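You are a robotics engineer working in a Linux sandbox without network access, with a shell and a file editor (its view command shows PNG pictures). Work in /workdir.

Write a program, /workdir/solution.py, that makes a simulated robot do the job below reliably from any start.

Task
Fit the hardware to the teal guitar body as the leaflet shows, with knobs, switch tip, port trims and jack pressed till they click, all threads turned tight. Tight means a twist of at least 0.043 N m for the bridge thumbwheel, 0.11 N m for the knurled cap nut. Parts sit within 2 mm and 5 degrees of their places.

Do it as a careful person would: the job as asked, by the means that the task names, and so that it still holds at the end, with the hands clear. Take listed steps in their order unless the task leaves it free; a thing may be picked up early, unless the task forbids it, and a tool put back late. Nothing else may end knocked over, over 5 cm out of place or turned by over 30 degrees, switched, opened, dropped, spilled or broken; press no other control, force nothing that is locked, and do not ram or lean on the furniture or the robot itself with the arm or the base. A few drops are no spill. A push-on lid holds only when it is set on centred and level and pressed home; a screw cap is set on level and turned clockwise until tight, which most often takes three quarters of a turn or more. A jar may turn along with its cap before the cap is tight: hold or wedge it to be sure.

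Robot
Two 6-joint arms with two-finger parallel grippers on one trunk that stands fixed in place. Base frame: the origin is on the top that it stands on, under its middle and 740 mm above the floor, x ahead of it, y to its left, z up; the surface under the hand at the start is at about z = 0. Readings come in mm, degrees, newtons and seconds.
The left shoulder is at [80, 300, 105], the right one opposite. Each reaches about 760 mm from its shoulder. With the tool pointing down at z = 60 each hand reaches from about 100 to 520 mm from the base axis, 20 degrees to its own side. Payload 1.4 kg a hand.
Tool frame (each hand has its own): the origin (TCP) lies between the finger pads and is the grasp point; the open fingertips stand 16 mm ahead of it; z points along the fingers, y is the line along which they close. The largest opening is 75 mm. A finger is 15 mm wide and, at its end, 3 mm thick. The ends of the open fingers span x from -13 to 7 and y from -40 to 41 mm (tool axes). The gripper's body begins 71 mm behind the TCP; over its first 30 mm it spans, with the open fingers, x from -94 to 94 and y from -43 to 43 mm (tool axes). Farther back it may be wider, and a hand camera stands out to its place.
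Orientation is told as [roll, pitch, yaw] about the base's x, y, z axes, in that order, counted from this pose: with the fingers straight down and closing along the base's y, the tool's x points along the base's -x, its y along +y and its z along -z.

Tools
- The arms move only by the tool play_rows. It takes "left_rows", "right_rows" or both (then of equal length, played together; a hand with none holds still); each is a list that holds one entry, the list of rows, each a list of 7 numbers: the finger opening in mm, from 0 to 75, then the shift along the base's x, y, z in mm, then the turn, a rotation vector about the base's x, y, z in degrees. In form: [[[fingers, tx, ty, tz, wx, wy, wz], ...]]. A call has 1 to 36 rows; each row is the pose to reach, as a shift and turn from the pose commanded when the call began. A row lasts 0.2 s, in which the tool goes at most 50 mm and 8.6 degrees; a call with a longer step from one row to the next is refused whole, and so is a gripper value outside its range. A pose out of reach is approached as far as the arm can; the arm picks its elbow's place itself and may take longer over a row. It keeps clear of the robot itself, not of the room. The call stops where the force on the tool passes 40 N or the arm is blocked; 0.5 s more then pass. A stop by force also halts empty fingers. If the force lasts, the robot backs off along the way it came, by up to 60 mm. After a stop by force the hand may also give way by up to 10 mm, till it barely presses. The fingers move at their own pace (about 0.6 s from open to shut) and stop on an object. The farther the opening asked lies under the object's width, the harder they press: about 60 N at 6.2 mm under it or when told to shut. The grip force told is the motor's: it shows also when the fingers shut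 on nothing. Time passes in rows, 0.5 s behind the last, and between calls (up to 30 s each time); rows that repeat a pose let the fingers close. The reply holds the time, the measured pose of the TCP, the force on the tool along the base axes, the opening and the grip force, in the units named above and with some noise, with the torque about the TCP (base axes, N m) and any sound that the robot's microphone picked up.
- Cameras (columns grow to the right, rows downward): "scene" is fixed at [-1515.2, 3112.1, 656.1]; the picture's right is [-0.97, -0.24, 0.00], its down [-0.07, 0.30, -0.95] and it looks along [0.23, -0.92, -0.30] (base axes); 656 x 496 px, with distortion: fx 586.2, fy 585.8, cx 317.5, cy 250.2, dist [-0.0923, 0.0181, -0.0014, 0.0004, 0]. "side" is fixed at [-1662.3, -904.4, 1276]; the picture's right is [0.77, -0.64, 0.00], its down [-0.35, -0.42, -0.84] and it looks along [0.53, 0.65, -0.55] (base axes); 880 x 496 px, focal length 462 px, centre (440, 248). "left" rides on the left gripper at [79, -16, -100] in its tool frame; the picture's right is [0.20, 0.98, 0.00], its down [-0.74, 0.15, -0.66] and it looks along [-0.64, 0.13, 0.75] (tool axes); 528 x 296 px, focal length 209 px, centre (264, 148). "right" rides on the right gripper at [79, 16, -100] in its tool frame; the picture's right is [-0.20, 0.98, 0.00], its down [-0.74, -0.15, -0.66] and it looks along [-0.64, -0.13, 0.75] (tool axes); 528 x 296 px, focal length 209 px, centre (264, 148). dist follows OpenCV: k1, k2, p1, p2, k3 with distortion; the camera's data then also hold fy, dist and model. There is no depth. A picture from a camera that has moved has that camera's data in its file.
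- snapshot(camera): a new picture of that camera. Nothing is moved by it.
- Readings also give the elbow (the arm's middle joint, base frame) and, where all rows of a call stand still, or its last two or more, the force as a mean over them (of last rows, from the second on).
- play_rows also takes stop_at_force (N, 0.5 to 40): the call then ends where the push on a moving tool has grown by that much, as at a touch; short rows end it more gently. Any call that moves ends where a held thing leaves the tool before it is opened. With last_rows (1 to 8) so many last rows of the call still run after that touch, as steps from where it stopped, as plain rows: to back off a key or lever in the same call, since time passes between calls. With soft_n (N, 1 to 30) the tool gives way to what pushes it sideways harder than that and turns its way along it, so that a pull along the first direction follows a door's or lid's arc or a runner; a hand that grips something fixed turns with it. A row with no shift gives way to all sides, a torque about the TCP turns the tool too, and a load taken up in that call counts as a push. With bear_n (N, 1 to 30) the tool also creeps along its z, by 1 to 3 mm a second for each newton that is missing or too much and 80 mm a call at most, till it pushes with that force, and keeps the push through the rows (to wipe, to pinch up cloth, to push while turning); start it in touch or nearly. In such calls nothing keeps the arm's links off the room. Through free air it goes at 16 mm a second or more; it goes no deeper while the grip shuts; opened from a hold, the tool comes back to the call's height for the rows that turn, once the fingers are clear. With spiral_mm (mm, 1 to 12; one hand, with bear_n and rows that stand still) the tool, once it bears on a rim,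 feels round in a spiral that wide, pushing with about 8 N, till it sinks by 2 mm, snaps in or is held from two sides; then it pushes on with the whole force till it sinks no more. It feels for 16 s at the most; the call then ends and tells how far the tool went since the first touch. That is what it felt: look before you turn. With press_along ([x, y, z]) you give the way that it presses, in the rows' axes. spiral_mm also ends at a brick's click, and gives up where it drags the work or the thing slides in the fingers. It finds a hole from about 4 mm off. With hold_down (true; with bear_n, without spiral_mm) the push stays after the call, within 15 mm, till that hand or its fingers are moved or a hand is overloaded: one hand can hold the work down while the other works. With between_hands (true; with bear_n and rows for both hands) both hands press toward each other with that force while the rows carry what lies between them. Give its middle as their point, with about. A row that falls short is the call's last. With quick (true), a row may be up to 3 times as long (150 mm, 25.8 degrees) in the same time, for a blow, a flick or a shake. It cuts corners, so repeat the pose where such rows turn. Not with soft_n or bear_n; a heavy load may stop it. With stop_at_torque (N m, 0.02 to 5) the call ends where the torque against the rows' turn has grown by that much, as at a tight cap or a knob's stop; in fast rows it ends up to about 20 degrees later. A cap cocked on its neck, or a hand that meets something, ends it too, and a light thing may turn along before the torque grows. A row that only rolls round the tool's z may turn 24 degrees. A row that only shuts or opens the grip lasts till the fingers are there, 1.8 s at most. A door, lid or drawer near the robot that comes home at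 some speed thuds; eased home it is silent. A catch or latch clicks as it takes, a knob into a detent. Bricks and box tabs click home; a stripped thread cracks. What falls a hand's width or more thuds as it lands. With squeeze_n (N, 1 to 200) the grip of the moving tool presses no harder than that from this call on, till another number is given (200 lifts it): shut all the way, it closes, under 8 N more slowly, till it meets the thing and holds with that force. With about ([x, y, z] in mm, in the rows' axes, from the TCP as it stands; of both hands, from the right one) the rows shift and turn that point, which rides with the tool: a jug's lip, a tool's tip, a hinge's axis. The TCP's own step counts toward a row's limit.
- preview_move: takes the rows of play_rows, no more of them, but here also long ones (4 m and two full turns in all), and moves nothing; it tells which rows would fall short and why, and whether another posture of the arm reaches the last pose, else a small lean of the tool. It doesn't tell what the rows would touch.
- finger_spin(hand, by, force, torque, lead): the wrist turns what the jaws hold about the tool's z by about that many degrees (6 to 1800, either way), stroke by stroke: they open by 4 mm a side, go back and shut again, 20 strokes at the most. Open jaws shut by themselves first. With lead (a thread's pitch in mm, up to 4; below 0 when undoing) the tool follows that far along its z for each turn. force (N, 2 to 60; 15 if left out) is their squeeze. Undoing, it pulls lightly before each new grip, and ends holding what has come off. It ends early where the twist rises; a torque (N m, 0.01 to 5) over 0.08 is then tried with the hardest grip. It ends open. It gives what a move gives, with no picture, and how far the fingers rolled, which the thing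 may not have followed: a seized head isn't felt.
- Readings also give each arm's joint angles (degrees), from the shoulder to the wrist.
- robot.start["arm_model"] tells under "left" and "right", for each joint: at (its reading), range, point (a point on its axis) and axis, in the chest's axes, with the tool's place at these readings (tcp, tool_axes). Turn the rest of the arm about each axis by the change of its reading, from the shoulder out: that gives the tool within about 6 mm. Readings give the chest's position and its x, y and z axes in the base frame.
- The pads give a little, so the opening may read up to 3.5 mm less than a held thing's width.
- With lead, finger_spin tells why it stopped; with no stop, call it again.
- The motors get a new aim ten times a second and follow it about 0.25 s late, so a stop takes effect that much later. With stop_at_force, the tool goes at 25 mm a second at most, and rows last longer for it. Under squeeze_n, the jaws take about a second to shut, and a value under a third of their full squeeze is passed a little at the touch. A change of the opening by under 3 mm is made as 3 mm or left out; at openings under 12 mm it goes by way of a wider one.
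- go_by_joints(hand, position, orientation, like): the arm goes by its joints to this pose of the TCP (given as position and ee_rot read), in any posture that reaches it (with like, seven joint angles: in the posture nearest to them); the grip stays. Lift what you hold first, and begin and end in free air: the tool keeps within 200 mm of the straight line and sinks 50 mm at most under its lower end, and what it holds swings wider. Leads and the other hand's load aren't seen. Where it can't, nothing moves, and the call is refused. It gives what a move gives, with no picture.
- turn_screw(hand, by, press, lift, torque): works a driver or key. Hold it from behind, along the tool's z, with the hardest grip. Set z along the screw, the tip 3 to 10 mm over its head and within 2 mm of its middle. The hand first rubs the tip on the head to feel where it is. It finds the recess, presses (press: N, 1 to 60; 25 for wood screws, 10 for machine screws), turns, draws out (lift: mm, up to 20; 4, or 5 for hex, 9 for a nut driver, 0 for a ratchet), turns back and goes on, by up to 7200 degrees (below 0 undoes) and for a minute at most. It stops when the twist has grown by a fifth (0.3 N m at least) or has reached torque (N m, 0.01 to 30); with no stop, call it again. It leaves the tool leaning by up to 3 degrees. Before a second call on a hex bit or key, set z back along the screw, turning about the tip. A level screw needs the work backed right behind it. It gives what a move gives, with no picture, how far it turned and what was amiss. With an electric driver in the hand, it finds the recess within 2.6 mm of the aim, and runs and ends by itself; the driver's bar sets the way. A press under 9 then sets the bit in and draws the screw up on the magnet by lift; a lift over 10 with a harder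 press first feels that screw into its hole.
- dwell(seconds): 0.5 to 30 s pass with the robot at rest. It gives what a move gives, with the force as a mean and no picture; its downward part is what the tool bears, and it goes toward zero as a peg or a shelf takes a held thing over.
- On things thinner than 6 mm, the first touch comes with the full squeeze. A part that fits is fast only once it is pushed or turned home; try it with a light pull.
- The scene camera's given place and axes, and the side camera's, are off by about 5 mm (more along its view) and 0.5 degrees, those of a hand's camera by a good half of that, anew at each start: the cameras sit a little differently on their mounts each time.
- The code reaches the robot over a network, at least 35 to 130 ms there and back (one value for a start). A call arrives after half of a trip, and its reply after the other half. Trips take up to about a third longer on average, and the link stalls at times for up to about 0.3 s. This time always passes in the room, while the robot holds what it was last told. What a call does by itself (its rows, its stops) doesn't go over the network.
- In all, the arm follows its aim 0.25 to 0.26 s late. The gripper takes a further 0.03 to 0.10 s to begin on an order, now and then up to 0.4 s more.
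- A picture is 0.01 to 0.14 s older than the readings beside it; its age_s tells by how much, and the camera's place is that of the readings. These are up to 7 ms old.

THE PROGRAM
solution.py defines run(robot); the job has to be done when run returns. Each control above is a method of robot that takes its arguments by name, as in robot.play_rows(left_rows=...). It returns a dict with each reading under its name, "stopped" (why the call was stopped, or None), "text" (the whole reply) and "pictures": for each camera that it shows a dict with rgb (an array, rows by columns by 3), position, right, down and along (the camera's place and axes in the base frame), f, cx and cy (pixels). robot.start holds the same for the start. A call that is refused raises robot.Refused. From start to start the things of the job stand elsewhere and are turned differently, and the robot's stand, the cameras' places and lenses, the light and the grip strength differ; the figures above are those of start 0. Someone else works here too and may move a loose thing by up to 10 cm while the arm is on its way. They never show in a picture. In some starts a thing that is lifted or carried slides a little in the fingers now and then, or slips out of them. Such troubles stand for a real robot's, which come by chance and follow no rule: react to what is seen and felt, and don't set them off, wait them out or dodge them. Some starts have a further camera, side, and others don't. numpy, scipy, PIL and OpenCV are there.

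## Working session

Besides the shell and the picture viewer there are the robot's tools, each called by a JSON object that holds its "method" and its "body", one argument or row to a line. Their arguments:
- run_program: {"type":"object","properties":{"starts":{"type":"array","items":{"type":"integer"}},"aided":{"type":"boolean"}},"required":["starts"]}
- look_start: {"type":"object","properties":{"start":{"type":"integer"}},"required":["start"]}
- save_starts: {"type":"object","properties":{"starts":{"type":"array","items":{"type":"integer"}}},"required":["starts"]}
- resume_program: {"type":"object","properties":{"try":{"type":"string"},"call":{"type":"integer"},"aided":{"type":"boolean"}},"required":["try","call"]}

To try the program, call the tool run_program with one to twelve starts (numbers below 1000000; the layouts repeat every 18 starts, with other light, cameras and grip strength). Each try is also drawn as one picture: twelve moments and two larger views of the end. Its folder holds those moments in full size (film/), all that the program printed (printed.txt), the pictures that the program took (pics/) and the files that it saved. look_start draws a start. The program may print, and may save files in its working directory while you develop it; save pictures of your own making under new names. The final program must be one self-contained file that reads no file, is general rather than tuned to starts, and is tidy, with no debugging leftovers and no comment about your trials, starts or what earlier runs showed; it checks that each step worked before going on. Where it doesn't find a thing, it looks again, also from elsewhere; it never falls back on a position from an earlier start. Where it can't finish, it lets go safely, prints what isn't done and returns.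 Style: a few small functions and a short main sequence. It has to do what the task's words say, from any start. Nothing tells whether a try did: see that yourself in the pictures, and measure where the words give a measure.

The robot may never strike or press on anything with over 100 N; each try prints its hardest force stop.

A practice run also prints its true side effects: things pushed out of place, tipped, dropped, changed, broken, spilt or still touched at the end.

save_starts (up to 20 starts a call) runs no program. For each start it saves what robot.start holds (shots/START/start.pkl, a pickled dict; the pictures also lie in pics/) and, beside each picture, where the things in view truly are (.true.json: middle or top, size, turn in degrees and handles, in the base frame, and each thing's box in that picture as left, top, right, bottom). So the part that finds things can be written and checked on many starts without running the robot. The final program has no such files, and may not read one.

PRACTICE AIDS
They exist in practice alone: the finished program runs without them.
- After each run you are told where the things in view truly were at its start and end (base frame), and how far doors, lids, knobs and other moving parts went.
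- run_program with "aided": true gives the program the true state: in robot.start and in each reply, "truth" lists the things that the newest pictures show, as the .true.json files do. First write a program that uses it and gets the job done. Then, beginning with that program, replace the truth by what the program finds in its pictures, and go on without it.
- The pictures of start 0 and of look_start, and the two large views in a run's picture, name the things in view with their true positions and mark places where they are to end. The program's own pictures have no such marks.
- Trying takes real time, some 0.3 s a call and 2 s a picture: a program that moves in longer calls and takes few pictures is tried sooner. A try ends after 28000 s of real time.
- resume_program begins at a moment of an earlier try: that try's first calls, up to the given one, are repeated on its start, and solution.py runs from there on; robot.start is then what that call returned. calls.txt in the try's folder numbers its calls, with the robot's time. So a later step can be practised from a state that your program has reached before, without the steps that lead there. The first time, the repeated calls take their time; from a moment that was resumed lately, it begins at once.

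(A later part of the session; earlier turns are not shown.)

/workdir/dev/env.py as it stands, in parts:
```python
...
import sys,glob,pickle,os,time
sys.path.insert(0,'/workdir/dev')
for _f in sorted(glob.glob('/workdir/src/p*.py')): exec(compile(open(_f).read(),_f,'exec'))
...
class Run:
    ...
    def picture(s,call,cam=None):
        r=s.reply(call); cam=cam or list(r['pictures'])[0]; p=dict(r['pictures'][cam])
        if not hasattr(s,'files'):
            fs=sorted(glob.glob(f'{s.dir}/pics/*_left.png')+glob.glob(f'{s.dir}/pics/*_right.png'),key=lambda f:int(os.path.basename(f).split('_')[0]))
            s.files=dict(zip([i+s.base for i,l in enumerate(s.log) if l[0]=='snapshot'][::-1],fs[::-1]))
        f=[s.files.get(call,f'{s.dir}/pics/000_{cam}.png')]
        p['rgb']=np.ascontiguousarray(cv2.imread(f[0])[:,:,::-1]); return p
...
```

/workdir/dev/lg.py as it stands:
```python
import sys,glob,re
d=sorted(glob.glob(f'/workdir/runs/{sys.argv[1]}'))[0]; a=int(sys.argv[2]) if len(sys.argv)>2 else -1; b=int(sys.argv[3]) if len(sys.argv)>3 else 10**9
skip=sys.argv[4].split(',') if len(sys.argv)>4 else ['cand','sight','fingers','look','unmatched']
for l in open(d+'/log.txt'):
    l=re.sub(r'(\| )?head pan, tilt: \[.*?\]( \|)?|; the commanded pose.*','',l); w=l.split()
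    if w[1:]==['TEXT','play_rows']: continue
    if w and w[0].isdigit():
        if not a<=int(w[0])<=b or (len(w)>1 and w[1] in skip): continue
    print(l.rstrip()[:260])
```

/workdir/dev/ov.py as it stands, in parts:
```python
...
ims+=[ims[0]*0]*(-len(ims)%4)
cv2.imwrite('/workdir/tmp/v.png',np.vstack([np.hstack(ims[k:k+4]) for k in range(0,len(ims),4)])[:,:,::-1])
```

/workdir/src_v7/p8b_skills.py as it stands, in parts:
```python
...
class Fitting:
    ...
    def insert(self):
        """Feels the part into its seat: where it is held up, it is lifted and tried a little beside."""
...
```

{"method": "run_program", "body": {
  "starts": [114,115,116,117,118,119,120,121,122,123,124,125]
}}

```text
start 114: the program ran to its end; ended at 2101 s after 1353 calls; force stops 0; side effects: none; picture: runs/032_start114/film.png
truly, at the start (base frame, mm): open black pickup middle [442.0, 55.0, 12.0], turned -175.0 degrees; covered silver pickup middle [103.0, -54.0, 12.0], turned -79.0 degrees; pickup ring middle [60.0, 140.0, 4.0], turned -89.0 degrees; pickup ring middle [234.0, -210.0, 4.0], turned 50.0 degrees; gold bridge middle [374.0, 675.0, 6.0], turned 3.0 degrees; silver tailpiece middle [445.0, 562.0, 6.0], turned -52.0 degrees; control panel middle [558.0, 806.0, 18.0], turned -11.0 degrees; black knob middle [303.0, 531.0, 9.0], turned -42.0 degrees; black knob middle [339.0, 595.0, 9.0], turned 16.0 degrees; amber switch tip middle [451.0, -42.0, 29.0], turned -93.0 degrees; jack socket middle [561.0, -6.0, 10.0], turned 159.0 degrees; large port trim middle [244.0, 749.0, 8.0], turned 170.0 degrees; small port trim middle [484.0, 640.0, 8.0], turned 129.0 degrees; teal guitar body middle [358.0, 301.0, 29.0], turned -90.0 degrees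; lid middle [615.0, -250.0, 88.0], turned -90.0 degrees; hardware leaflet middle [644.0, 300.0, 133.0], turned -90.0 degrees
truly, at the end (base frame, mm): open black pickup middle [351.0, 312.0, 40.0], turned -90.0 degrees; covered silver pickup middle [351.0, 229.0, 40.0], turned -90.0 degrees; pickup ring middle [351.0, 229.0, 42.0], turned 90.0 degrees; pickup ring middle [352.0, 312.0, 42.0], turned 90.0 degrees; gold bridge middle [351.0, 358.0, 52.0], turned -90.0 degrees; silver tailpiece middle [352.0, 412.0, 47.0], turned -90.0 degrees; control panel middle [256.0, 360.0, 39.0], turned -90.0 degrees; black knob middle [256.0, 424.0, 51.0], turned -41.0 degrees; black knob middle [256.0, 393.0, 51.0], turned -130.0 degrees; black knob middle [256.0, 362.0, 51.0], turned 16.0 degrees; black knob middle [256.0, 331.0, 51.0], turned 7.0 degrees; bridge thumbwheel middle [389.0, 357.0, 43.0], turned 150.0 degrees; knurled cap nut middle [393.0, 412.0, 56.0], turned -42.0 degrees; bridge thumbwheel middle [315.0, 357.0, 43.0], turned 60.0 degrees; knurled cap nut middle [309.0, 412.0, 56.0], turned 165.0 degrees; amber switch tip middle [256.0, 297.0, 56.0], turned -45.0 degrees

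start 115: the program ran to its end; ended at 2494 s after 1589 calls; force stops 0; side effects: none; picture: runs/032_start115/film.png
truly, at the start (base frame, mm): open black pickup middle [446.0, 18.0, 12.0], turned 89.0 degrees; covered silver pickup middle [601.0, -97.0, 12.0], turned -70.0 degrees; pickup ring middle [300.0, -225.0, 4.0], turned 8.0 degrees; pickup ring middle [127.0, 57.0, 4.0], turned 80.0 degrees; gold bridge middle [177.0, 517.0, 6.0], turned 77.0 degrees; silver tailpiece middle [532.0, 643.0, 6.0], turned 29.0 degrees; control panel middle [383.0, 575.0, 18.0], turned 40.0 degrees; black knob middle [527.0, 548.0, 9.0], turned -169.0 degrees; knurled cap nut middle [392.0, -91.0, 27.0], turned -85.0 degrees; amber switch tip middle [432.0, -88.0, 29.0], turned -85.0 degrees; large port trim middle [246.0, 740.0, 8.0], turned -40.0 degrees; small port trim middle [535.0, 781.0, 8.0], turned -84.0 degrees; teal guitar body middle [358.0, 301.0, 29.0], turned -90.0 degrees; lid middle [615.0, -250.0, 88.0], turned -90.0 degrees; hardware leaflet middle [644.0, 300.0, 133.0], turned -90.0 degrees; peg board middle [372.0, -93.0, 13.0], turned -85.0 degrees
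truly, at the end (base frame, mm): open black pickup middle [352.0, 312.0, 40.0], turned 90.0 degrees; covered silver pickup middle [352.0, 229.0, 40.0], turned -90.0 degrees; pickup ring middle [351.0, 229.0, 42.0], turned 90.0 degrees; pickup ring middle [352.0, 312.0, 42.0], turned -90.0 degrees; gold bridge middle [352.0, 357.0, 52.0], turned 90.0 degrees; silver tailpiece middle [353.0, 413.0, 47.0], turned 90.0 degrees; control panel middle [257.0, 360.0, 39.0], turned -90.0 degrees; black knob middle [257.0, 393.0, 51.0], turned -46.0 degrees; black knob middle [257.0, 331.0, 51.0], turned 0.0 degrees; black knob middle [257.0, 362.0, 51.0], turned -51.0 degrees; bridge thumbwheel middle [389.0, 357.0, 43.0], turned 151.0 degrees; knurled cap nut middle [394.0, 412.0, 56.0], turned -29.0 degrees; bridge thumbwheel middle [315.0, 357.0, 43.0], turned 134.0 degrees; knurled cap nut middle [310.0, 412.0, 56.0], turned 124.0 degrees; small port trim middle [468.0, 377.0, 34.0], turned -29.0 degrees; large port trim middle [460.0, 338.0, 34.0], turned -103.0 degrees

start 116: the program ran to its end; ended at 2238 s after 1448 calls; force stops 0; side effects: none; picture: runs/032_start116/film.png
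truly, at the start (base frame, mm): open black pickup middle [78.0, -455.0, 12.0], turned -148.0 degrees; covered silver pickup middle [257.0, -608.0, 12.0], turned -97.0 degrees; pickup ring middle [325.0, -809.0, 4.0], turned -132.0 degrees; pickup ring middle [450.0, -547.0, 4.0], turned 44.0 degrees; gold bridge middle [352.0, 235.0, 6.0], turned 102.0 degrees; silver tailpiece middle [525.0, 113.0, 6.0], turned 89.0 degrees; control panel middle [436.0, -79.0, 18.0], turned -1.0 degrees; black knob middle [513.0, 50.0, 9.0], turned -42.0 degrees; black knob middle [477.0, 166.0, 9.0], turned 2.0 degrees; jack socket middle [551.0, -669.0, 10.0], turned 150.0 degrees; large port trim middle [419.0, 66.0, 8.0], turned 164.0 degrees; teal guitar body middle [358.0, -299.0, 29.0], turned -90.0 degrees; hardware leaflet middle [642.0, -187.0, 133.0], turned -91.0 degrees; peg board middle [367.0, -693.0, 13.0], turned -86.0 degrees
truly, at the end (base frame, mm): open black pickup middle [351.0, -287.0, 40.0], turned 90.0 degrees; covered silver pickup middle [351.0, -371.0, 40.0], turned -90.0 degrees; pickup ring middle [351.0, -371.0, 42.0], turned -90.0 degrees; pickup ring middle [351.0, -287.0, 42.0], turned 90.0 degrees; gold bridge middle [351.0, -243.0, 52.0], turned -90.0 degrees; silver tailpiece middle [352.0, -188.0, 47.0], turned -90.0 degrees; control panel middle [256.0, -240.0, 39.0], turned -90.0 degrees; black knob middle [256.0, -269.0, 51.0], turned -58.0 degrees; black knob middle [256.0, -207.0, 51.0], turned -58.0 degrees; black knob middle [256.0, -238.0, 51.0], turned -41.0 degrees; black knob middle [256.0, -176.0, 51.0], turned -129.0 degrees; knurled cap nut middle [393.0, -188.0, 56.0], turned 106.0 degrees; bridge thumbwheel middle [314.0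, -243.0, 43.0], turned -17.0 degrees; knurled cap nut middle [309.0, -188.0, 56.0], turned -28.0 degrees; amber switch tip middle [256.0, -303.0, 57.0], turned -165.0 degrees; jack socket middle [214.0, -225.0, 31.0], turned 107.0 degrees

start 117: the program ran to its end; ended at 2205 s after 1439 calls; force stops 0; side effects: none; picture: runs/032_start117/film.png
truly, at the start (base frame, mm): open black pickup middle [186.0, -159.0, 12.0], turned -8.0 degrees; covered silver pickup middle [291.0, -142.0, 12.0], turned -152.0 degrees; pickup ring middle [366.0, -254.0, 4.0], turned -89.0 degrees; pickup ring middle [528.0, -178.0, 4.0], turned 169.0 degrees; gold bridge middle [233.0, 401.0, 6.0], turned 2.0 degrees; silver tailpiece middle [323.0, 521.0, 6.0], turned 75.0 degrees; control panel middle [358.0, 415.0, 18.0], turned 155.0 degrees; black knob middle [229.0, 498.0, 9.0], turned 29.0 degrees; black knob middle [139.0, 209.0, 9.0], turned -120.0 degrees; black knob middle [486.0, 431.0, 9.0], turned 122.0 degrees; black knob middle [283.0, 311.0, 9.0], turned -151.0 degrees; bridge thumbwheel middle [178.0, -347.0, 23.0], turned -82.0 degrees; knurled cap nut middle [257.0, -336.0, 27.0], turned -82.0 degrees; bridge thumbwheel middle [217.0, -341.0, 23.0], turned -82.0 degrees; knurled cap nut middle [297.0, -330.0, 27.0], turned -82.0 degrees; amber switch tip middle [336.0, -325.0, 29.0], turned -82.0 degrees
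truly, at the end (base frame, mm): open black pickup middle [351.0, 113.0, 40.0], turned 90.0 degrees; covered silver pickup middle [352.0, 28.0, 40.0], turned 90.0 degrees; pickup ring middle [352.0, 28.0, 42.0], turned -90.0 degrees; pickup ring middle [351.0, 113.0, 42.0], turned 90.0 degrees; gold bridge middle [351.0, 157.0, 52.0], turned -90.0 degrees; silver tailpiece middle [350.0, 212.0, 47.0], turned 90.0 degrees; control panel middle [255.0, 160.0, 39.0], turned -90.0 degrees; black knob middle [255.0, 161.0, 51.0], turned 29.0 degrees; black knob middle [255.0, 130.0, 51.0], turned -119.0 degrees; black knob middle [255.0, 223.0, 51.0], turned 1.0 degrees; black knob middle [255.0, 192.0, 51.0], turned -149.0 degrees; bridge thumbwheel middle [388.0, 158.0, 43.0], turned 45.0 degrees; knurled cap nut middle [393.0, 213.0, 56.0], turned 77.0 degrees; bridge thumbwheel middle [314.0, 157.0, 43.0], turned 61.0 degrees; knurled cap nut middle [309.0, 212.0, 56.0], turned 47.0 degrees; amber switch tip middle [255.0, 96.0, 57.0], turned -89.0 degrees

start 118: the program ran to its end; ended at 2175 s after 1458 calls; force stops 0; side effects: none; picture: runs/032_start118/film.png
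truly, at the start (base frame, mm): open black pickup middle [418.0, -553.0, 12.0], turned 82.0 degrees; covered silver pickup middle [321.0, -558.0, 12.0], turned -9.0 degrees; pickup ring middle [75.0, -517.0, 4.0], turned 15.0 degrees; pickup ring middle [581.0, -598.0, 4.0], turned -8.0 degrees; gold bridge middle [458.0, 1.0, 6.0], turned 173.0 degrees; silver tailpiece middle [353.0, -32.0, 6.0], turned -142.0 degrees; control panel middle [180.0, -6.0, 18.0], turned 169.0 degrees; black knob middle [442.0, 213.0, 9.0], turned -22.0 degrees; black knob middle [449.0, -84.0, 9.0], turned 117.0 degrees; black knob middle [495.0, 72.0, 9.0], turned -10.0 degrees; small port trim middle [383.0, 75.0, 8.0], turned 150.0 degrees; large port trim middle [384.0, 140.0, 8.0], turned 180.0 degrees; small port trim middle [480.0, 129.0, 8.0], turned -114.0 degrees; teal guitar body middle [358.0, -299.0, 29.0], turned -90.0 degrees; hardware leaflet middle [638.0, -301.0, 133.0], turned -90.0 degrees
truly, at the end (base frame, mm): open black pickup middle [351.0, -287.0, 40.0], turned 90.0 degrees; covered silver pickup middle [351.0, -371.0, 40.0], turned 90.0 degrees; pickup ring middle [350.0, -287.0, 42.0], turned 90.0 degrees; pickup ring middle [351.0, -371.0, 42.0], turned -90.0 degrees; gold bridge middle [351.0, -242.0, 52.0], turned 90.0 degrees; silver tailpiece middle [351.0, -187.0, 47.0], turned 90.0 degrees; control panel middle [257.0, -240.0, 39.0], turned -90.0 degrees; black knob middle [257.0, -238.0, 51.0], turned -21.0 degrees; black knob middle [256.0, -176.0, 51.0], turned -47.0 degrees; black knob middle [256.0, -207.0, 51.0], turned -85.0 degrees; black knob middle [257.0, -269.0, 51.0], turned -95.0 degrees; knurled cap nut middle [393.0, -187.0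, 56.0], turned -29.0 degrees; bridge thumbwheel middle [314.0, -243.0, 43.0], turned -166.0 degrees; knurled cap nut middle [309.0, -188.0, 56.0], turned -29.0 degrees; amber switch tip middle [257.0, -303.0, 56.0], turned -164.0 degrees; jack socket middle [214.0, -225.0, 31.0], turned 147.0 degrees

start 119: the program ran to its end; ended at 5933 s after 6407 calls; force stops 0; side effects: none; picture: runs/032_start119/film.png
truly, at the start (base frame, mm): open black pickup middle [142.0, -584.0, 12.0], turned 3.0 degrees; covered silver pickup middle [407.0, -580.0, 12.0], turned -81.0 degrees; pickup ring middle [415.0, -817.0, 4.0], turned -41.0 degrees; pickup ring middle [339.0, -648.0, 4.0], turned 90.0 degrees; gold bridge middle [239.0, 34.0, 6.0], turned 150.0 degrees; silver tailpiece middle [350.0, 47.0, 6.0], turned 91.0 degrees; control panel middle [375.0, 168.0, 18.0], turned -82.0 degrees; black knob middle [533.0, 143.0, 9.0], turned -151.0 degrees; black knob middle [516.0, -61.0, 9.0], turned -31.0 degrees; jack socket middle [334.0, -539.0, 10.0], turned -32.0 degrees; large port trim middle [387.0, -68.0, 8.0], turned -14.0 degrees; small port trim middle [517.0, 67.0, 8.0], turned 56.0 degrees; teal guitar body middle [358.0, -299.0, 29.0], turned -90.0 degrees; hardware leaflet middle [647.0, -322.0, 133.0], turned -90.0 degrees; peg board middle [365.0, -705.0, 13.0], turned -90.0 degrees
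truly, at the end (base frame, mm): open black pickup middle [351.0, -287.0, 40.0], turned 90.0 degrees; covered silver pickup middle [351.0, -371.0, 40.0], turned -90.0 degrees; pickup ring middle [351.0, -371.0, 42.0], turned -90.0 degrees; pickup ring middle [350.0, -287.0, 42.0], turned 90.0 degrees; gold bridge middle [351.0, -243.0, 52.0], turned -90.0 degrees; silver tailpiece middle [351.0, -188.0, 47.0], turned 90.0 degrees; control panel middle [257.0, -240.0, 39.0], turned -90.0 degrees; black knob middle [257.0, -269.0, 51.0], turned 87.0 degrees; black knob middle [257.0, -207.0, 51.0], turned 14.0 degrees; black knob middle [257.0, -176.0, 51.0], turned -68.0 degrees; black knob middle [257.0, -238.0, 51.0], turned 86.0 degrees; bridge thumbwheel middle [389.0, -243.0, 43.0], turned 136.0 degrees; bridge thumbwheel middle [315.0, -243.0, 43.0], turned -166.0 degrees; amber switch tip middle [257.0, -303.0, 56.0], turned -167.0 degrees; jack socket middle [215.0, -225.0, 31.0], turned 108.0 degrees; small port trim middle [468.0, -223.0, 34.0], turned -138.0 degrees
FAILED the cap nut does not stay in its seat
FAILED the cap nut could not be fitted

start 120: the program ran to its end; ended at 2125 s after 1467 calls; force stops 0; side effects: none; picture: runs/032_start120/film.png
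truly, at the start (base frame, mm): open black pickup middle [58.0, -494.0, 12.0], turned -22.0 degrees; covered silver pickup middle [280.0, -833.0, 12.0], turned -5.0 degrees; pickup ring middle [290.0, -537.0, 4.0], turned -98.0 degrees; pickup ring middle [143.0, -698.0, 4.0], turned 5.0 degrees; silver tailpiece middle [120.0, 79.0, 6.0], turned -1.0 degrees; control panel middle [463.0, 233.0, 18.0], turned 171.0 degrees; black knob middle [380.0, 62.0, 9.0], turned 46.0 degrees; black knob middle [443.0, 89.0, 9.0], turned 116.0 degrees; amber switch tip middle [444.0, -700.0, 29.0], turned -88.0 degrees; jack socket middle [417.0, -517.0, 10.0], turned -5.0 degrees; large port trim middle [464.0, -30.0, 8.0], turned 118.0 degrees; small port trim middle [390.0, -81.0, 8.0], turned -14.0 degrees; teal guitar body middle [358.0, -299.0, 29.0], turned -90.0 degrees; hardware leaflet middle [637.0, -278.0, 133.0], turned -90.0 degrees; peg board middle [384.0, -702.0, 13.0], turned -88.0 degrees
truly, at the end (base frame, mm): open black pickup middle [351.0, -288.0, 40.0], turned 90.0 degrees; covered silver pickup middle [351.0, -371.0, 40.0], turned 91.0 degrees; pickup ring middle [351.0, -287.0, 42.0], turned -90.0 degrees; pickup ring middle [352.0, -371.0, 42.0], turned 91.0 degrees; gold bridge middle [352.0, -242.0, 52.0], turned 90.0 degrees; silver tailpiece middle [351.0, -187.0, 47.0], turned -90.0 degrees; control panel middle [257.0, -239.0, 39.0], turned -90.0 degrees; black knob middle [257.0, -207.0, 51.0], turned 96.0 degrees; black knob middle [257.0, -269.0, 51.0], turned -49.0 degrees; black knob middle [257.0, -176.0, 51.0], turned -163.0 degrees; black knob middle [257.0, -238.0, 51.0], turned 84.0 degrees; knurled cap nut middle [393.0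, -187.0, 56.0], turned 179.0 degrees; bridge thumbwheel middle [315.0, -242.0, 43.0], turned -167.0 degrees; knurled cap nut middle [309.0, -187.0, 56.0], turned 178.0 degrees; amber switch tip middle [257.0, -303.0, 56.0], turned -165.0 degrees; jack socket middle [215.0, -224.0, 31.0], turned 111.0 degrees

start 121: the program ran to its end; ended at 2390 s after 1481 calls; force stops 0; side effects: none; picture: runs/032_start121/film.png
truly, at the start (base frame, mm): open black pickup middle [475.0, -547.0, 12.0], turned 179.0 degrees; covered silver pickup middle [399.0, -631.0, 12.0], turned -110.0 degrees; pickup ring middle [61.0, -502.0, 4.0], turned -58.0 degrees; pickup ring middle [652.0, -567.0, 4.0], turned 62.0 degrees; gold bridge middle [148.0, 90.0, 6.0], turned -20.0 degrees; silver tailpiece middle [352.0, 230.0, 6.0], turned -140.0 degrees; control panel middle [361.0, -46.0, 18.0], turned 2.0 degrees; black knob middle [96.0, -106.0, 9.0], turned -66.0 degrees; black knob middle [216.0, 98.0, 9.0], turned 94.0 degrees; black knob middle [494.0, -55.0, 9.0], turned 79.0 degrees; black knob middle [146.0, -103.0, 9.0], turned -73.0 degrees; bridge thumbwheel middle [282.0, -789.0, 23.0], turned -65.0 degrees; knurled cap nut middle [355.0, -756.0, 27.0], turned -65.0 degrees; bridge thumbwheel middle [319.0, -772.0, 23.0], turned -65.0 degrees; knurled cap nut middle [391.0, -739.0, 27.0], turned -65.0 degrees; jack socket middle [381.0, -542.0, 10.0], turned -51.0 degrees
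truly, at the end (base frame, mm): open black pickup middle [351.0, -287.0, 40.0], turned -90.0 degrees; covered silver pickup middle [351.0, -371.0, 40.0], turned -90.0 degrees; pickup ring middle [351.0, -287.0, 42.0], turned 90.0 degrees; pickup ring middle [351.0, -371.0, 42.0], turned 90.0 degrees; gold bridge middle [351.0, -242.0, 52.0], turned -90.0 degrees; silver tailpiece middle [352.0, -187.0, 47.0], turned 90.0 degrees; control panel middle [256.0, -240.0, 39.0], turned -90.0 degrees; black knob middle [256.0, -207.0, 51.0], turned -69.0 degrees; black knob middle [256.0, -176.0, 51.0], turned -53.0 degrees; black knob middle [256.0, -269.0, 51.0], turned -159.0 degrees; black knob middle [256.0, -238.0, 51.0], turned -73.0 degrees; bridge thumbwheel middle [388.0, -243.0, 43.0], turned -124.0 degrees; knurled cap nut middle [309.0, -188.0, 56.0], turned -135.0 degrees; bridge thumbwheel middle [314.0, -243.0, 43.0], turned 1.0 degrees; knurled cap nut middle [393.0, -188.0, 56.0], turned -148.0 degrees; amber switch tip middle [256.0, -303.0, 56.0], turned -134.0 degrees

start 122: the program ran to its end; ended at 2756 s after 1924 calls; force stops 0; side effects: none; picture: runs/032_start122/film.png
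truly, at the start (base frame, mm): open black pickup middle [127.0, -154.0, 12.0], turned 39.0 degrees; covered silver pickup middle [392.0, -398.0, 12.0], turned -113.0 degrees; pickup ring middle [285.0, -183.0, 4.0], turned -165.0 degrees; pickup ring middle [407.0, -162.0, 4.0], turned -97.0 degrees; gold bridge middle [557.0, 416.0, 6.0], turned 135.0 degrees; silver tailpiece middle [346.0, 320.0, 6.0], turned 91.0 degrees; control panel middle [374.0, 405.0, 18.0], turned 4.0 degrees; black knob middle [464.0, 454.0, 9.0], turned 78.0 degrees; black knob middle [399.0, 547.0, 9.0], turned -157.0 degrees; black knob middle [526.0, 351.0, 9.0], turned -48.0 degrees; knurled cap nut middle [345.0, -305.0, 27.0], turned -90.0 degrees; knurled cap nut middle [385.0, -305.0, 27.0], turned -90.0 degrees; amber switch tip middle [425.0, -305.0, 29.0], turned -90.0 degrees; large port trim middle [293.0, 497.0, 8.0], turned -102.0 degrees; small port trim middle [394.0, 495.0, 8.0], turned -168.0 degrees; peg board middle [365.0, -305.0, 13.0], turned -90.0 degrees
truly, at the end (base frame, mm): open black pickup middle [352.0, 113.0, 40.0], turned 90.0 degrees; covered silver pickup middle [351.0, 29.0, 40.0], turned -90.0 degrees; pickup ring middle [352.0, 29.0, 42.0], turned -90.0 degrees; pickup ring middle [352.0, 112.0, 42.0], turned -90.0 degrees; gold bridge middle [351.0, 157.0, 52.0], turned 90.0 degrees; silver tailpiece middle [352.0, 213.0, 47.0], turned 90.0 degrees; control panel middle [257.0, 160.0, 39.0], turned -90.0 degrees; black knob middle [256.0, 193.0, 51.0], turned -66.0 degrees; black knob middle [257.0, 131.0, 51.0], turned -77.0 degrees; black knob middle [257.0, 162.0, 51.0], turned -172.0 degrees; knurled cap nut middle [394.0, 212.0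, 56.0], turned 75.0 degrees; bridge thumbwheel middle [315.0, 157.0, 43.0], turned 148.0 degrees; knurled cap nut middle [310.0, 212.0, 56.0], turned 31.0 degrees; amber switch tip middle [257.0, 97.0, 57.0], turned -59.0 degrees; small port trim middle [445.0, 94.0, 34.0], turned 41.0 degrees; large port trim middle [460.0, 138.0, 34.0], turned 122.0 degrees

start 123: the program ran to its end; ended at 2376 s after 1507 calls; force stops 0; side effects: none; picture: runs/032_start123/film.png
truly, at the start (base frame, mm): open black pickup middle [134.0, -23.0, 12.0], turned 101.0 degrees; covered silver pickup middle [289.0, -289.0, 12.0], turned -88.0 degrees; pickup ring middle [374.0, -68.0, 4.0], turned -13.0 degrees; pickup ring middle [471.0, -88.0, 4.0], turned -93.0 degrees; gold bridge middle [363.0, 547.0, 6.0], turned -37.0 degrees; silver tailpiece middle [449.0, 442.0, 6.0], turned 97.0 degrees; control panel middle [201.0, 616.0, 18.0], turned -109.0 degrees; black knob middle [282.0, 597.0, 9.0], turned 102.0 degrees; black knob middle [438.0, 675.0, 9.0], turned -132.0 degrees; black knob middle [652.0, 570.0, 9.0], turned -70.0 degrees; black knob middle [291.0, 503.0, 9.0], turned 167.0 degrees; knurled cap nut middle [359.0, -199.0, 27.0], turned -91.0 degrees; amber switch tip middle [399.0, -200.0, 29.0], turned -91.0 degrees; jack socket middle [399.0, -293.0, 10.0], turned -65.0 degrees; small port trim middle [445.0, 541.0, 8.0], turned -171.0 degrees; large port trim middle [491.0, 677.0, 8.0], turned -91.0 degrees
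truly, at the end (base frame, mm): open black pickup middle [352.0, 212.0, 40.0], turned -90.0 degrees; covered silver pickup middle [351.0, 129.0, 40.0], turned 90.0 degrees; pickup ring middle [352.0, 213.0, 42.0], turned 90.0 degrees; pickup ring middle [351.0, 129.0, 42.0], turned 90.0 degrees; gold bridge middle [351.0, 257.0, 52.0], turned -90.0 degrees; silver tailpiece middle [352.0, 313.0, 47.0], turned 90.0 degrees; control panel middle [256.0, 260.0, 39.0], turned -90.0 degrees; black knob middle [256.0, 323.0, 51.0], turned 100.0 degrees; black knob middle [256.0, 261.0, 51.0], turned 168.0 degrees; black knob middle [256.0, 230.0, 51.0], turned -106.0 degrees; black knob middle [256.0, 292.0, 51.0], turned 167.0 degrees; bridge thumbwheel middle [389.0, 257.0, 43.0], turned 105.0 degrees; knurled cap nut middle [393.0, 312.0, 56.0], turned -42.0 degrees; bridge thumbwheel middle [315.0, 257.0, 43.0], turned -45.0 degrees; knurled cap nut middle [309.0, 312.0, 56.0], turned -103.0 degrees; amber switch tip middle [256.0, 196.0, 56.0], turned -116.0 degrees
FAILED no jack was found

start 124: the program ran to its end; ended at 2156 s after 1419 calls; force stops 0; side effects: none; picture: runs/032_start124/film.png
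truly, at the start (base frame, mm): open black pickup middle [205.0, -553.0, 12.0], turned 83.0 degrees; covered silver pickup middle [119.0, -522.0, 12.0], turned 1.0 degrees; pickup ring middle [399.0, -557.0, 4.0], turned -148.0 degrees; pickup ring middle [554.0, -614.0, 4.0], turned -73.0 degrees; silver tailpiece middle [513.0, 31.0, 6.0], turned 126.0 degrees; control panel middle [323.0, -14.0, 18.0], turned 3.0 degrees; jack socket middle [308.0, -814.0, 10.0], turned 13.0 degrees; large port trim middle [382.0, 87.0, 8.0], turned 175.0 degrees; teal guitar body middle [358.0, -299.0, 29.0], turned -90.0 degrees; hardware leaflet middle [642.0, -284.0, 133.0], turned -92.0 degrees; peg board middle [321.0, -704.0, 13.0], turned -89.0 degrees
truly, at the end (base frame, mm): open black pickup middle [351.0, -287.0, 40.0], turned 90.0 degrees; covered silver pickup middle [352.0, -371.0, 40.0], turned 90.0 degrees; pickup ring middle [351.0, -287.0, 42.0], turned -91.0 degrees; pickup ring middle [352.0, -371.0, 42.0], turned -90.0 degrees; gold bridge middle [351.0, -242.0, 52.0], turned -90.0 degrees; silver tailpiece middle [352.0, -188.0, 47.0], turned 89.0 degrees; control panel middle [256.0, -240.0, 39.0], turned -90.0 degrees; black knob middle [256.0, -238.0, 51.0], turned -69.0 degrees; black knob middle [256.0, -269.0, 51.0], turned -62.0 degrees; black knob middle [256.0, -176.0, 51.0], turned -157.0 degrees; black knob middle [256.0, -207.0, 51.0], turned -32.0 degrees; knurled cap nut middle [394.0, -188.0, 56.0], turned -32.0 degrees; bridge thumbwheel middle [315.0, -243.0, 43.0], turned 73.0 degrees; knurled cap nut middle [310.0, -188.0, 56.0], turned -176.0 degrees; amber switch tip middle [256.0, -303.0, 56.0], turned -164.0 degrees; jack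 socket middle [215.0, -225.0, 31.0], turned 109.0 degrees

start 125: the program ran to its end; ended at 2652 s after 1608 calls; force stops 0; side effects: none; picture: runs/032_start125/film.png
truly, at the start (base frame, mm): open black pickup middle [330.0, -434.0, 12.0], turned -22.0 degrees; covered silver pickup middle [502.0, -148.0, 12.0], turned -175.0 degrees; pickup ring middle [207.0, -163.0, 4.0], turned 38.0 degrees; gold bridge middle [287.0, 489.0, 6.0], turned 134.0 degrees; silver tailpiece middle [592.0, 571.0, 6.0], turned 101.0 degrees; control panel middle [385.0, 368.0, 18.0], turned -4.0 degrees; black knob middle [418.0, 309.0, 9.0], turned -175.0 degrees; black knob middle [515.0, 499.0, 9.0], turned 46.0 degrees; knurled cap nut middle [338.0, -301.0, 27.0], turned -93.0 degrees; knurled cap nut middle [378.0, -303.0, 27.0], turned -93.0 degrees; amber switch tip middle [418.0, -305.0, 29.0], turned -93.0 degrees; jack socket middle [478.0, -371.0, 10.0], turned 150.0 degrees; large port trim middle [268.0, 586.0, 8.0], turned -83.0 degrees; small port trim middle [429.0, 464.0, 8.0], turned 21.0 degrees; peg board middle [358.0, -302.0, 13.0], turned -93.0 degrees; teal guitar body middle [358.0, 101.0, 29.0], turned -90.0 degrees
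truly, at the end (base frame, mm): open black pickup middle [351.0, 113.0, 40.0], turned 90.0 degrees; covered silver pickup middle [351.0, 29.0, 40.0], turned -90.0 degrees; pickup ring middle [351.0, 113.0, 42.0], turned 90.0 degrees; pickup ring middle [351.0, 29.0, 42.0], turned 90.0 degrees; gold bridge middle [351.0, 158.0, 52.0], turned 90.0 degrees; silver tailpiece middle [351.0, 213.0, 47.0], turned -90.0 degrees; control panel middle [257.0, 160.0, 39.0], turned -90.0 degrees; black knob middle [257.0, 131.0, 51.0], turned 147.0 degrees; black knob middle [256.0, 224.0, 51.0], turned -175.0 degrees; black knob middle [256.0, 193.0, 51.0], turned -62.0 degrees; black knob middle [257.0, 162.0, 51.0], turned -168.0 degrees; bridge thumbwheel middle [388.0, 158.0, 43.0], turned 3.0 degrees; knurled cap nut middle [393.0, 213.0, 56.0], turned 70.0 degrees; bridge thumbwheel middle [314.0, 158.0, 43.0], turned -58.0 degrees; knurled cap nut middle [309.0, 213.0, 56.0], turned -17.0 degrees; jack socket middle [214.0, 175.0, 31.0], turned -119.0 degrees
FAILED no switch tip was found
```

```bash
cd /workdir; for s in 114 115 116 117 118 119 120 121 122 123 124 125; do echo "== $s snaps: $(grep -c "snap" runs/032_start$s/log.txt) $(tail -1 runs/032_start$s/log.txt)"; grep "PRINT\|HUNT\|SHOVE\|SWEEP" runs/032_start$s/log.txt | cut -c1-130 | sed 's/PRINT Mishap: //; s/; the commanded.*//; s/was stopped: stopped in row.*held thing left the tool/SLIPPED/' | tr '\n' '|' | cut -c1-900; echo; done; python3 dev/st.py 032 try | cut -c1-200
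```

```text
== 114 snaps: 9 1353 END real 2841 cpu 97
726 the bridge is gone.|

== 115 snaps: 9 1589 END real 3221 cpu 143
84 the left arm SLIPPED|90 HUNT black pickup 2 0.87 [444.0 4.14 -0.00] 0.00 0.00 False|388 the left hand is held up.|412 HUNT tailpiece 8 0.30 [256.1 372.8 47.0] 90.0 90.0 True|417 the tailpiece lies the other way up.|435 HUNT tailpiece 1 0.65 [152.9 635.0 0.00] 0.00 0.00 False|1269 the left arm SLIPPED|1275 HUNT jack 2 0.61 [215.0 -60.1 7.22] 80.5 80.5 False|

== 116 snaps: 9 1448 END real 3005 cpu 111
1048 the knob is gone.|

== 117 snaps: 9 1439 END real 2891 cpu 108
1161 something is in the way of the jack.|

== 118 snaps: 9 1458 END real 2980 cpu 103
1375 the small port trim is gone.|

== 119 snaps: 9 6407 END real 7651 cpu 378
273 the right arm SLIPPED|279 HUNT tailpiece 2 0.84 [350.8 51.9 0.00] 0.00 0.00 False|366 the fingers did not close well on the cap nut.|373 the fingers did not close well on the cap nut.|383 the fingers did not close well on the cap nut.|394 HUNT cap nut 4 0.64 [397.7 -154.1 40.6] 8.56 0.00 True|622 the cap nut did not go in.|857 the cap nut did not go in.|880 HUNT cap nut 8 0.58 [410.0 -160.1 38.0] 0.00 0.00 True|1114 the cap nut did not go in.|1355 the cap nut did not go in.|1455 the fingers did not close well on the cap nut.|1463 the fingers did not close well on the cap nut.|1470 the fingers did not close well on the cap nut.|1489 HUNT cap nut 8 0.63 [396.4 -211.4 39.5] 8.41 0.00 True|1726 the cap nut did not go in.|1935 the cap nut did not go in.|1952 the right arm SLIPPED|1970 HUNT cap nut 8 0.50 [293.3 -79.8 -0.00] 0.00 0.00 False|2181 the cap nut did not go in.|2235 the fingers 

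== 120 snaps: 9 1467 END real 3028 cpu 105
313 the tailpiece is not where it was.|842 the right arm SLIPPED|846 HUNT bridge 1 0.60 [105.6 -113.0 0.00] 0.00 0.00 False|

== 121 snaps: 9 1481 END real 3286 cpu 168
286 the right arm SLIPPED|304 HUNT tailpiece 8 0.54 [222.6 -23.5 9.00] 90.0 90.0 True|312 the tailpiece is not where it was.|331 HUNT tailpiece 8 0.62 [260.8 51.0 12.8] 162.8 180.0 True|336 the tailpiece is gone.|355 HUNT tailpiece 8 0.56 [261.2 57.9 9.00] 90.0 90.0 True|377 HUNT tailpiece 2 0.90 [288.9 242.0 12.0] 180.0 180.0 True|397 HUNT tailpiece 2 0.90 [256.2 204.3 0.00] 0.00 0.00 False|

== 122 snaps: 9 1924 END real 3608 cpu 147
99 the right arm SLIPPED|103 HUNT black pickup 1 0.61 [141.2 -94.9 0.00] 0.00 0.00 False|153 the right arm SLIPPED|157 HUNT silver pickup 1 0.61 [375.6 -402.1 0.00] 0.00 0.00 False|201 the pickup ring is gone.|268 HUNT pickup ring 8 0.05 [283.0 239.0 38.0] 0.00 0.00 True|1445 the jack did not go in.|1661 the jack did not go in.|

== 123 snaps: 8 1507 END real 3245 cpu 161
1029 the knob is gone.|1171 the left arm SLIPPED|1189 HUNT jack 8 0.20 [560.4 -11.8 7.22] 80.5 80.5 False|1215 HUNT jack 8 0.19 [558.9 18.1 9.05] 86.7 80.5 True|1313 PRINT FAILED no jack was found|

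== 124 snaps: 9 1419 END real 2908 cpu 109
260 the tailpiece is gone.|786 the right arm SLIPPED|796 HUNT bridge 4 0.80 [372.0 -143.3 38.0] 0.00 0.00 True|

== 125 snaps: 8 1608 END real 3343 cpu 169
93 the right arm SLIPPED|99 HUNT black pickup 2 0.79 [323.1 -437.0 -0.00] 0.00 0.00 False|104 the black pickup is not where it was.|110 HUNT black pickup 2 0.77 [340.9 -380.8 -0.00] 0.00 0.00 False|121 the right arm SLIPPED|135 HUNT black pickup 6 0.69 [461.1 -244.2 19.0] 90.0 90.0 True|158 HUNT black pickup 2 0.72 [242.9 -388.3 -0.00] 0.00 0.00 False|1029 the fingers did not close well on the switch tip.|1056 HUNT switch tip 8 0.16 [422.2 -409.6 0.62] 17.7 0.00 True|1142 PRINT FAILED no switch tip was found|

black pickup     1 1 1 1 1 1 1 1 1 1 1 1
silver pickup    1 1 1 2 1 1 2 1 1 1 1 1
pickup ring      1 1 1 1 1 1 1 1 1 1 1 1 1 2 1 1 1 1 1 1 1 1 1 1
tailpiece        1 4(s115:356) 1 1 2 1 1 1 1 1 1 1 1
cap nut          1 1 2 1 1 1 1 1 1 1 1 18(s119:445) 18(s119:672) 18(s119:926) 18(s119:1156) 5(s119:1399) 18(s119:1537) 18(s119:1772) 18(s119:2003) 1 18(s119:2318) 18(s119:2524) 18(s119:2744) 18(s119:2
thumbwheel       1 1 1 1 1 1 1 1 1 1 1 1 1 1 1 1 1 1 1 1 1 1 1 1
bridge           1 1 1 1 1 1 1 1 1 1 1 1
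control panel    1 1 1 1 3 1 1 1 1 1 1 1
switch tip       1 1 1 1 1 1 1 1 1 1 1
knob             1 2 2 1 1 1 1 1 1 1 1 1 1 1 2 1 1 1 2 1 1 2 1 1 1 2 1 1 1 1 1 1 1 1 1 1 1 1 2 1 2 1 3 2 2 3 1 1
jack             1 1 1 1 2 1 1 1 18(s122:1267) 18(s122:1487) 1 1 2
large port trim  1 1 1 1 1 1 1 1 1 1 1 1
small port trim  1 1 3 1 1 1 1 1 1 1 1 1 2 1 1 1 1 1 1 2 1 1 1 1
```

```bash
cd /workdir; grep "cap nut\|peg board\|WIGGLE" runs/032_start119/log.txt | grep -v "cand\|judged" | cut -c1-140 | head -40
```

```text
72 new peg board [366.8 -704.1] -89.9 0.64
320 PLAN cap nut right 23.6 True 10.0 10.0 [347.5 -705.0 19.9] 29 0.00 0.00
341 PROBE cap nut 3.25 [-0.11 -0.41 -0.91] [4.95 -0.15 12.0 -0.11 -0.32 -0.32] [0.50 -0.10 1.00]
354 TRY cap nut 0 [0.00 0.00] [-1.03 0.97 4.05 0.41 0.25 0.03] 8.93 [-0.60 -1.30 7.50]
361 sight cap nut 0.57 526 2.83 [0.75 -0.74 0.02 0.08 -0.30 0.18]
366 PRINT Mishap: the fingers did not close well on the cap nut.
369 sight cap nut 0.59 522 1.32 [0.11 -0.36 0.24 0.00 -0.14 0.05]
373 PRINT Mishap: the fingers did not close well on the cap nut.
376 sight cap nut 0.60 517 2.31 [0.12 -1.18 0.01 0.01 -0.09 -0.11]
383 PRINT Mishap: the fingers did not close well on the cap nut.
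394 HUNT cap nut 4 0.64 [397.7 -154.1 40.6] 8.56 0.00 True
394 PLAN cap nut right 14.0 False 8.56 0.00 [397.7 -154.1 40.6] 29 8.56 0.00
396 sight cap nut 0.61 75 0.11 [-0.65 2.47 0.27 -0.04 0.00 -0.03]
411 PLAN cap nut right 4.01 True 0.00 0.00 [311.2 -36.0 0.00] 29 0.00 0.00
413 sight cap nut 0.72 73 0.04 [0.99 -0.70 -0.06 -0.00 0.02 0.05]
434 PROBE cap nut -1.02 [-0.12 -0.54 -0.83] [4.33 0.34 7.78 -0.10 -0.18 -0.12] [0.30 0.20 4.90]
445 TRY cap nut 0 [0.00 0.00] [0.54 0.21 8.54 0.31 -0.42 -0.18] 8.75 [1.60 -0.20 7.90]
451 TRY cap nut 1 [-0.32 -0.35] [-0.16 -0.41 8.68 0.23 -0.36 -0.12] 8.75 [2.40 -0.20 7.30]
457 TRY cap nut 2 [-0.43 0.25] [-1.83 -0.01 8.68 0.22 -0.08 -0.07] 8.75 [0.80 -0.60 6.90]
466 TRY cap nut 3 [-0.02 0.32] [-0.05 0.27 8.69 -0.14 -0.07 -0.21] 8.75 [0.20 -0.20 5.30]
477 TRY cap nut 4 [0.10 -0.21] [0.25 -0.37 8.68 0.41 -0.21 0.13] 8.75 [2.70 -0.50 6.50]
488 TRY cap nut 5 [0.00 0.84] [0.11 1.78 8.66 0.58 -0.01 -0.27] 8.75 [2.20 -0.30 8.60]
499 PROBE cap nut -0.10 [-0.12 -0.54 -0.84] [3.69 0.31 8.70 0.29 -0.04 -0.25] [2.10 -0.80 8.50]
506 TRY cap nut 6 [-0.34 -0.83] [-0.50 -0.89 8.89 -0.33 0.21 0.14] 8.80 [-2.60 -1.90 3.30]
513 TRY cap nut 7 [-0.08 0.42] [0.10 0.30 8.74 -0.15 0.03 0.16] 8.80 [1.20 0.10 5.80]
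521 TRY cap nut 8 [-0.06 0.69] [-0.12 0.81 8.63 0.28 -0.35 -0.25] 8.80 [1.30 -0.60 6.90]
529 TRY cap nut 9 [0.08 -1.12] [-0.93 -0.99 8.85 0.02 0.10 0.12] 8.80 [3.20 -0.30 6.40]
537 TRY cap nut 10 [0.42 -1.18] [0.08 -0.77 8.82 0.38 0.15 -0.22] 8.80 [2.30 -1.10 6.90]
549 TRY cap nut 11 [-0.59 0.03] [-0.25 1.41 8.64 0.41 0.21 -0.08] 8.80 [2.10 -1.30 8.00]
557 PROBE cap nut -0.02 [-0.12 -0.55 -0.83] [4.20 -0.21 8.78 -0.25 0.07 0.29] [4.20 -0.60 7.40]
568 TRY cap nut 12 [-0.63 -0.09] [-0.18 0.24 8.64 0.22 -0.38 -0.11] 8.80 [2.20 -1.10 12.1]
579 TRY cap nut 13 [0.31 -1.57] [-0.31 -2.99 8.92 -0.38 -0.01 -0.05] 8.80 [2.00 0.10 6.10]
590 TRY cap nut 14 [0.34 -1.45] [0.93 -1.25 8.72 0.42 -0.48 -0.22] 8.80 [1.70 -0.60 10.3]
599 TRY cap nut 15 [1.00 0.69] [0.36 0.60 8.75 -0.28 0.13 -0.04] 8.80 [2.20 -0.90 5.50]
611 TRY cap nut 16 [0.04 -1.64] [0.13 -1.64 8.75 0.25 0.11 -0.01] 8.80 [-1.70 -1.10 4.80]
622 TRY cap nut 17 [-0.65 0.04] [0.09 0.29 8.70 0.33 -0.16 -0.16] 8.80 [2.60 -0.80 10.3]
622 PRINT Mishap: the cap nut did not go in.
632 PLAN cap nut right 6.30 True 0.00 0.00 [455.1 -71.2 0.00] 29 0.00 0.00
635 sight cap nut 0.59 73 0.11 [-0.08 -0.13 -0.33 -0.00 -0.01 0.01]
660 PROBE cap nut -1.16 [-0.12 -0.55 -0.83] [3.52 0.36 7.64 -0.03 -0.02 0.08] [2.10 0.00 8.20]
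```

```bash
cd /workdir; python3 dev/lg.py 032_start119 328 358 cand,sight,fingers,unmatched,look | cut -c1-120; python3 dev/lg.py 032_start125 1015 1032 cand,fingers,unmatched | cut -c1-130; python3 dev/lg.py 032_start123 1160 1176 cand,fingers,unmatched,judged,sight | cut -c1-150
```

```text
332 load False 0.93 40 [-0.74 0.02 -0.01 -0.01 -0.07 -0.00]
332 focus 0.72 552 [0.28 -0.19 0.08 0.01 -0.04 -0.01]
335 load False 0.96 41 [-0.05 0.04 -0.00 -0.01 -0.05 -0.01]
335 focus 0.70 516 [0.31 -0.98 0.01 0.02 -0.13 -0.02]
335 line [-0.01 -0.87 0.39 0.10 -0.03 -0.16]
338 load False 0.88 39 [0.04 -0.07 -0.01 -0.00 -0.04 -0.00]
338 focus 0.70 521 [0.14 -0.04 -0.05 0.03 -0.00 -0.03]
338 line [0.10 0.26 1.20 0.05 0.14 0.30]
339 push 3.30 left 9.51 lag 2.01 [1.70 0.70 0.10]
340 push 1.50 left 8.94 lag 2.94 [0.50 -0.10 1.00]
341 load False 0.91 39 [0.02 -0.06 -0.01 0.00 -0.03 -0.00]
341 focus 0.64 517 [-0.10 -0.06 -0.29 0.03 0.08 -0.02]
341 PROBE cap nut 3.25 [-0.11 -0.41 -0.91] [4.95 -0.15 12.0 -0.11 -0.32 -0.32] [0.50 -0.10 1.00]
345 load True 0.92 40 [-0.00 0.00 -0.00 -0.00 -0.00 -0.00]
345 focus 0.75 514 [-0.33 1.19 0.52 -0.07 -0.08 0.17]
345 line [0.24 0.63 0.50 -0.04 -0.14 -0.08]
348 load True 0.89 40 [-0.00 -0.00 -0.00 -0.00 -0.00 0.00]
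348 focus 0.76 512 [-0.20 0.22 0.13 0.04 -0.05 0.10]
348 line [-0.90 0.39 -0.48 -0.11 -0.08 -0.06]
350 push 3.30 left 12.2 lag 0.11 [-0.30 -0.30 0.70]
351 push 3.19 left 9.04 lag 0.14 [-1.10 -0.50 1.70]
352 push 3.16 left 6.43 lag 0.69 [-1.00 -0.60 4.40]
353 push 2.61 left 6.01 lag 2.88 [-0.60 -1.30 7.50]
354 load True 0.98 40 [-0.00 0.00 -0.00 -0.00 -0.00 -0.00]
354 focus 0.68 511 [-0.07 0.19 -1.04 -0.01 0.14 0.00]
354 TRY cap nut 0 [0.00 0.00] [-1.03 0.97 4.05 0.41 0.25 0.03] 8.93 [-0.60 -1.30 7.50]
358 RANGE right 12.0 200 7.00
1015 push 1.59 left 3.88 lag 1.40 [1.10 0.60 3.80]
1016 push 1.90 left 3.48 lag 2.90 [2.30 0.30 7.40]
1017 load True 0.52 530 [0.00 0.00 0.00 -0.00 -0.00 0.00]
1017 focus 0.81 614 [-0.15 -0.29 -0.58 0.02 -0.03 -0.07]
1017 TRY control panel 0 [0.00 0.00] [-1.43 -0.22 1.06 -0.22 -0.09 0.28] 18.0 [2.30 0.30 7.40]
1021 focus 0.76 1193 [-0.48 0.82 0.96 0.05 -0.26 0.19]
1021 INSPECT control panel 0.77 531 0.66 [0.23 -0.12 -0.37 0.66 -0.17 0.23]
1021 locate control panel 0.75 532 [-0.01 -0.09 -0.00 0.00 -0.00 -0.10]
1021 CHECKPOINT control panel real 2455 cpu 98
1021 PLAN switch tip right 21.5 True 10.0 10.0 [410.1 -309.1 19.9] 23 0.00 0.00
1024 sight jack 0.58 74 1.19 [-0.48 -2.46 -2.56 0.01 -0.01 0.10]
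1024 sight switch tip 0.68 352 2.14 [-0.41 -0.31 -0.24 -0.15 -0.31 0.10]
1024 look right [-12.8 20.8 88.6 72.4 11.2 -78.1] [0.71 0.13] 2
1026 focus 0.63 354 [-0.50 0.66 -0.24 -0.02 -0.11 0.17]
1028 at grasp [0.34 0.00 0.82 -0.01 -0.22 0.10]
1029 gripped 1.30 10 [0.00 -0.10 0.40]
1029 PRINT Mishap: the fingers did not close well on the switch tip.
1030 TEXT play_rows stopped in row 4 (right hand): the held thing left the tool
1032 sight jack 0.70 58 1.11 [-1.54 -2.93 -4.65 -0.01 0.00 0.10]
1032 sight peg board 0.78 271 13.0 [-1.75 5.77 2.05 -0.04 0.01 1.09]
1032 look right [-10.4 22.4 73.4 65.4 6.52 -87.9] [0.68 0.13] 2
1164 look left [-48.4 32.0 78.8 31.9 0.48 2.20] [0.58 0.13] 2
1166 focus 0.74 128 [-1.61 -0.32 0.04 0.00 -0.00 0.01]
1168 at grasp [-0.22 0.01 0.53 -0.05 -0.31 0.12]
1169 gripped 20.5 22 [1.90 -2.80 -0.10]
1171 TEXT play_rows stopped in row 6 (left hand): the held thing left the tool
1171 PRINT Mishap: the left arm was stopped: stopped in row 6 (left hand): the held thing left the tool
1173 look left [-50.8 21.3 76.5 51.9 -9.25 20.0] [0.59 0.12] 1
1175 look left [-29.2 38.7 45.5 73.5 -12.8 -31.5] [0.42 0.13] 1
```

```bash
cd /workdir; python3 - <<'EOF'
import sys; sys.path.insert(0,'/workdir/dev')
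from env import *
ims=[]
for run,a,b,n in (('032_start125',1018,1040,6),('032_start123',1160,1190,9)):
    R=Run(run); cs=[i for i in range(a,b) if R.log[i][0]=='snapshot'][:n]
    for c in cs:
        im=R.picture(c)['rgb'].copy(); cv2.putText(im,f'{run[-3:]} {c}',(4,20),0,0.7,(255,0,255),2); ims.append(im)
ims+=[ims[0]*0]*(-len(ims)%3)
cv2.imwrite('/workdir/tmp/v.png',np.vstack([np.hstack(ims[k:k+3]) for k in range(0,len(ims),3)])[:,:,::-1])
EOF
```

```text
(no output)
```

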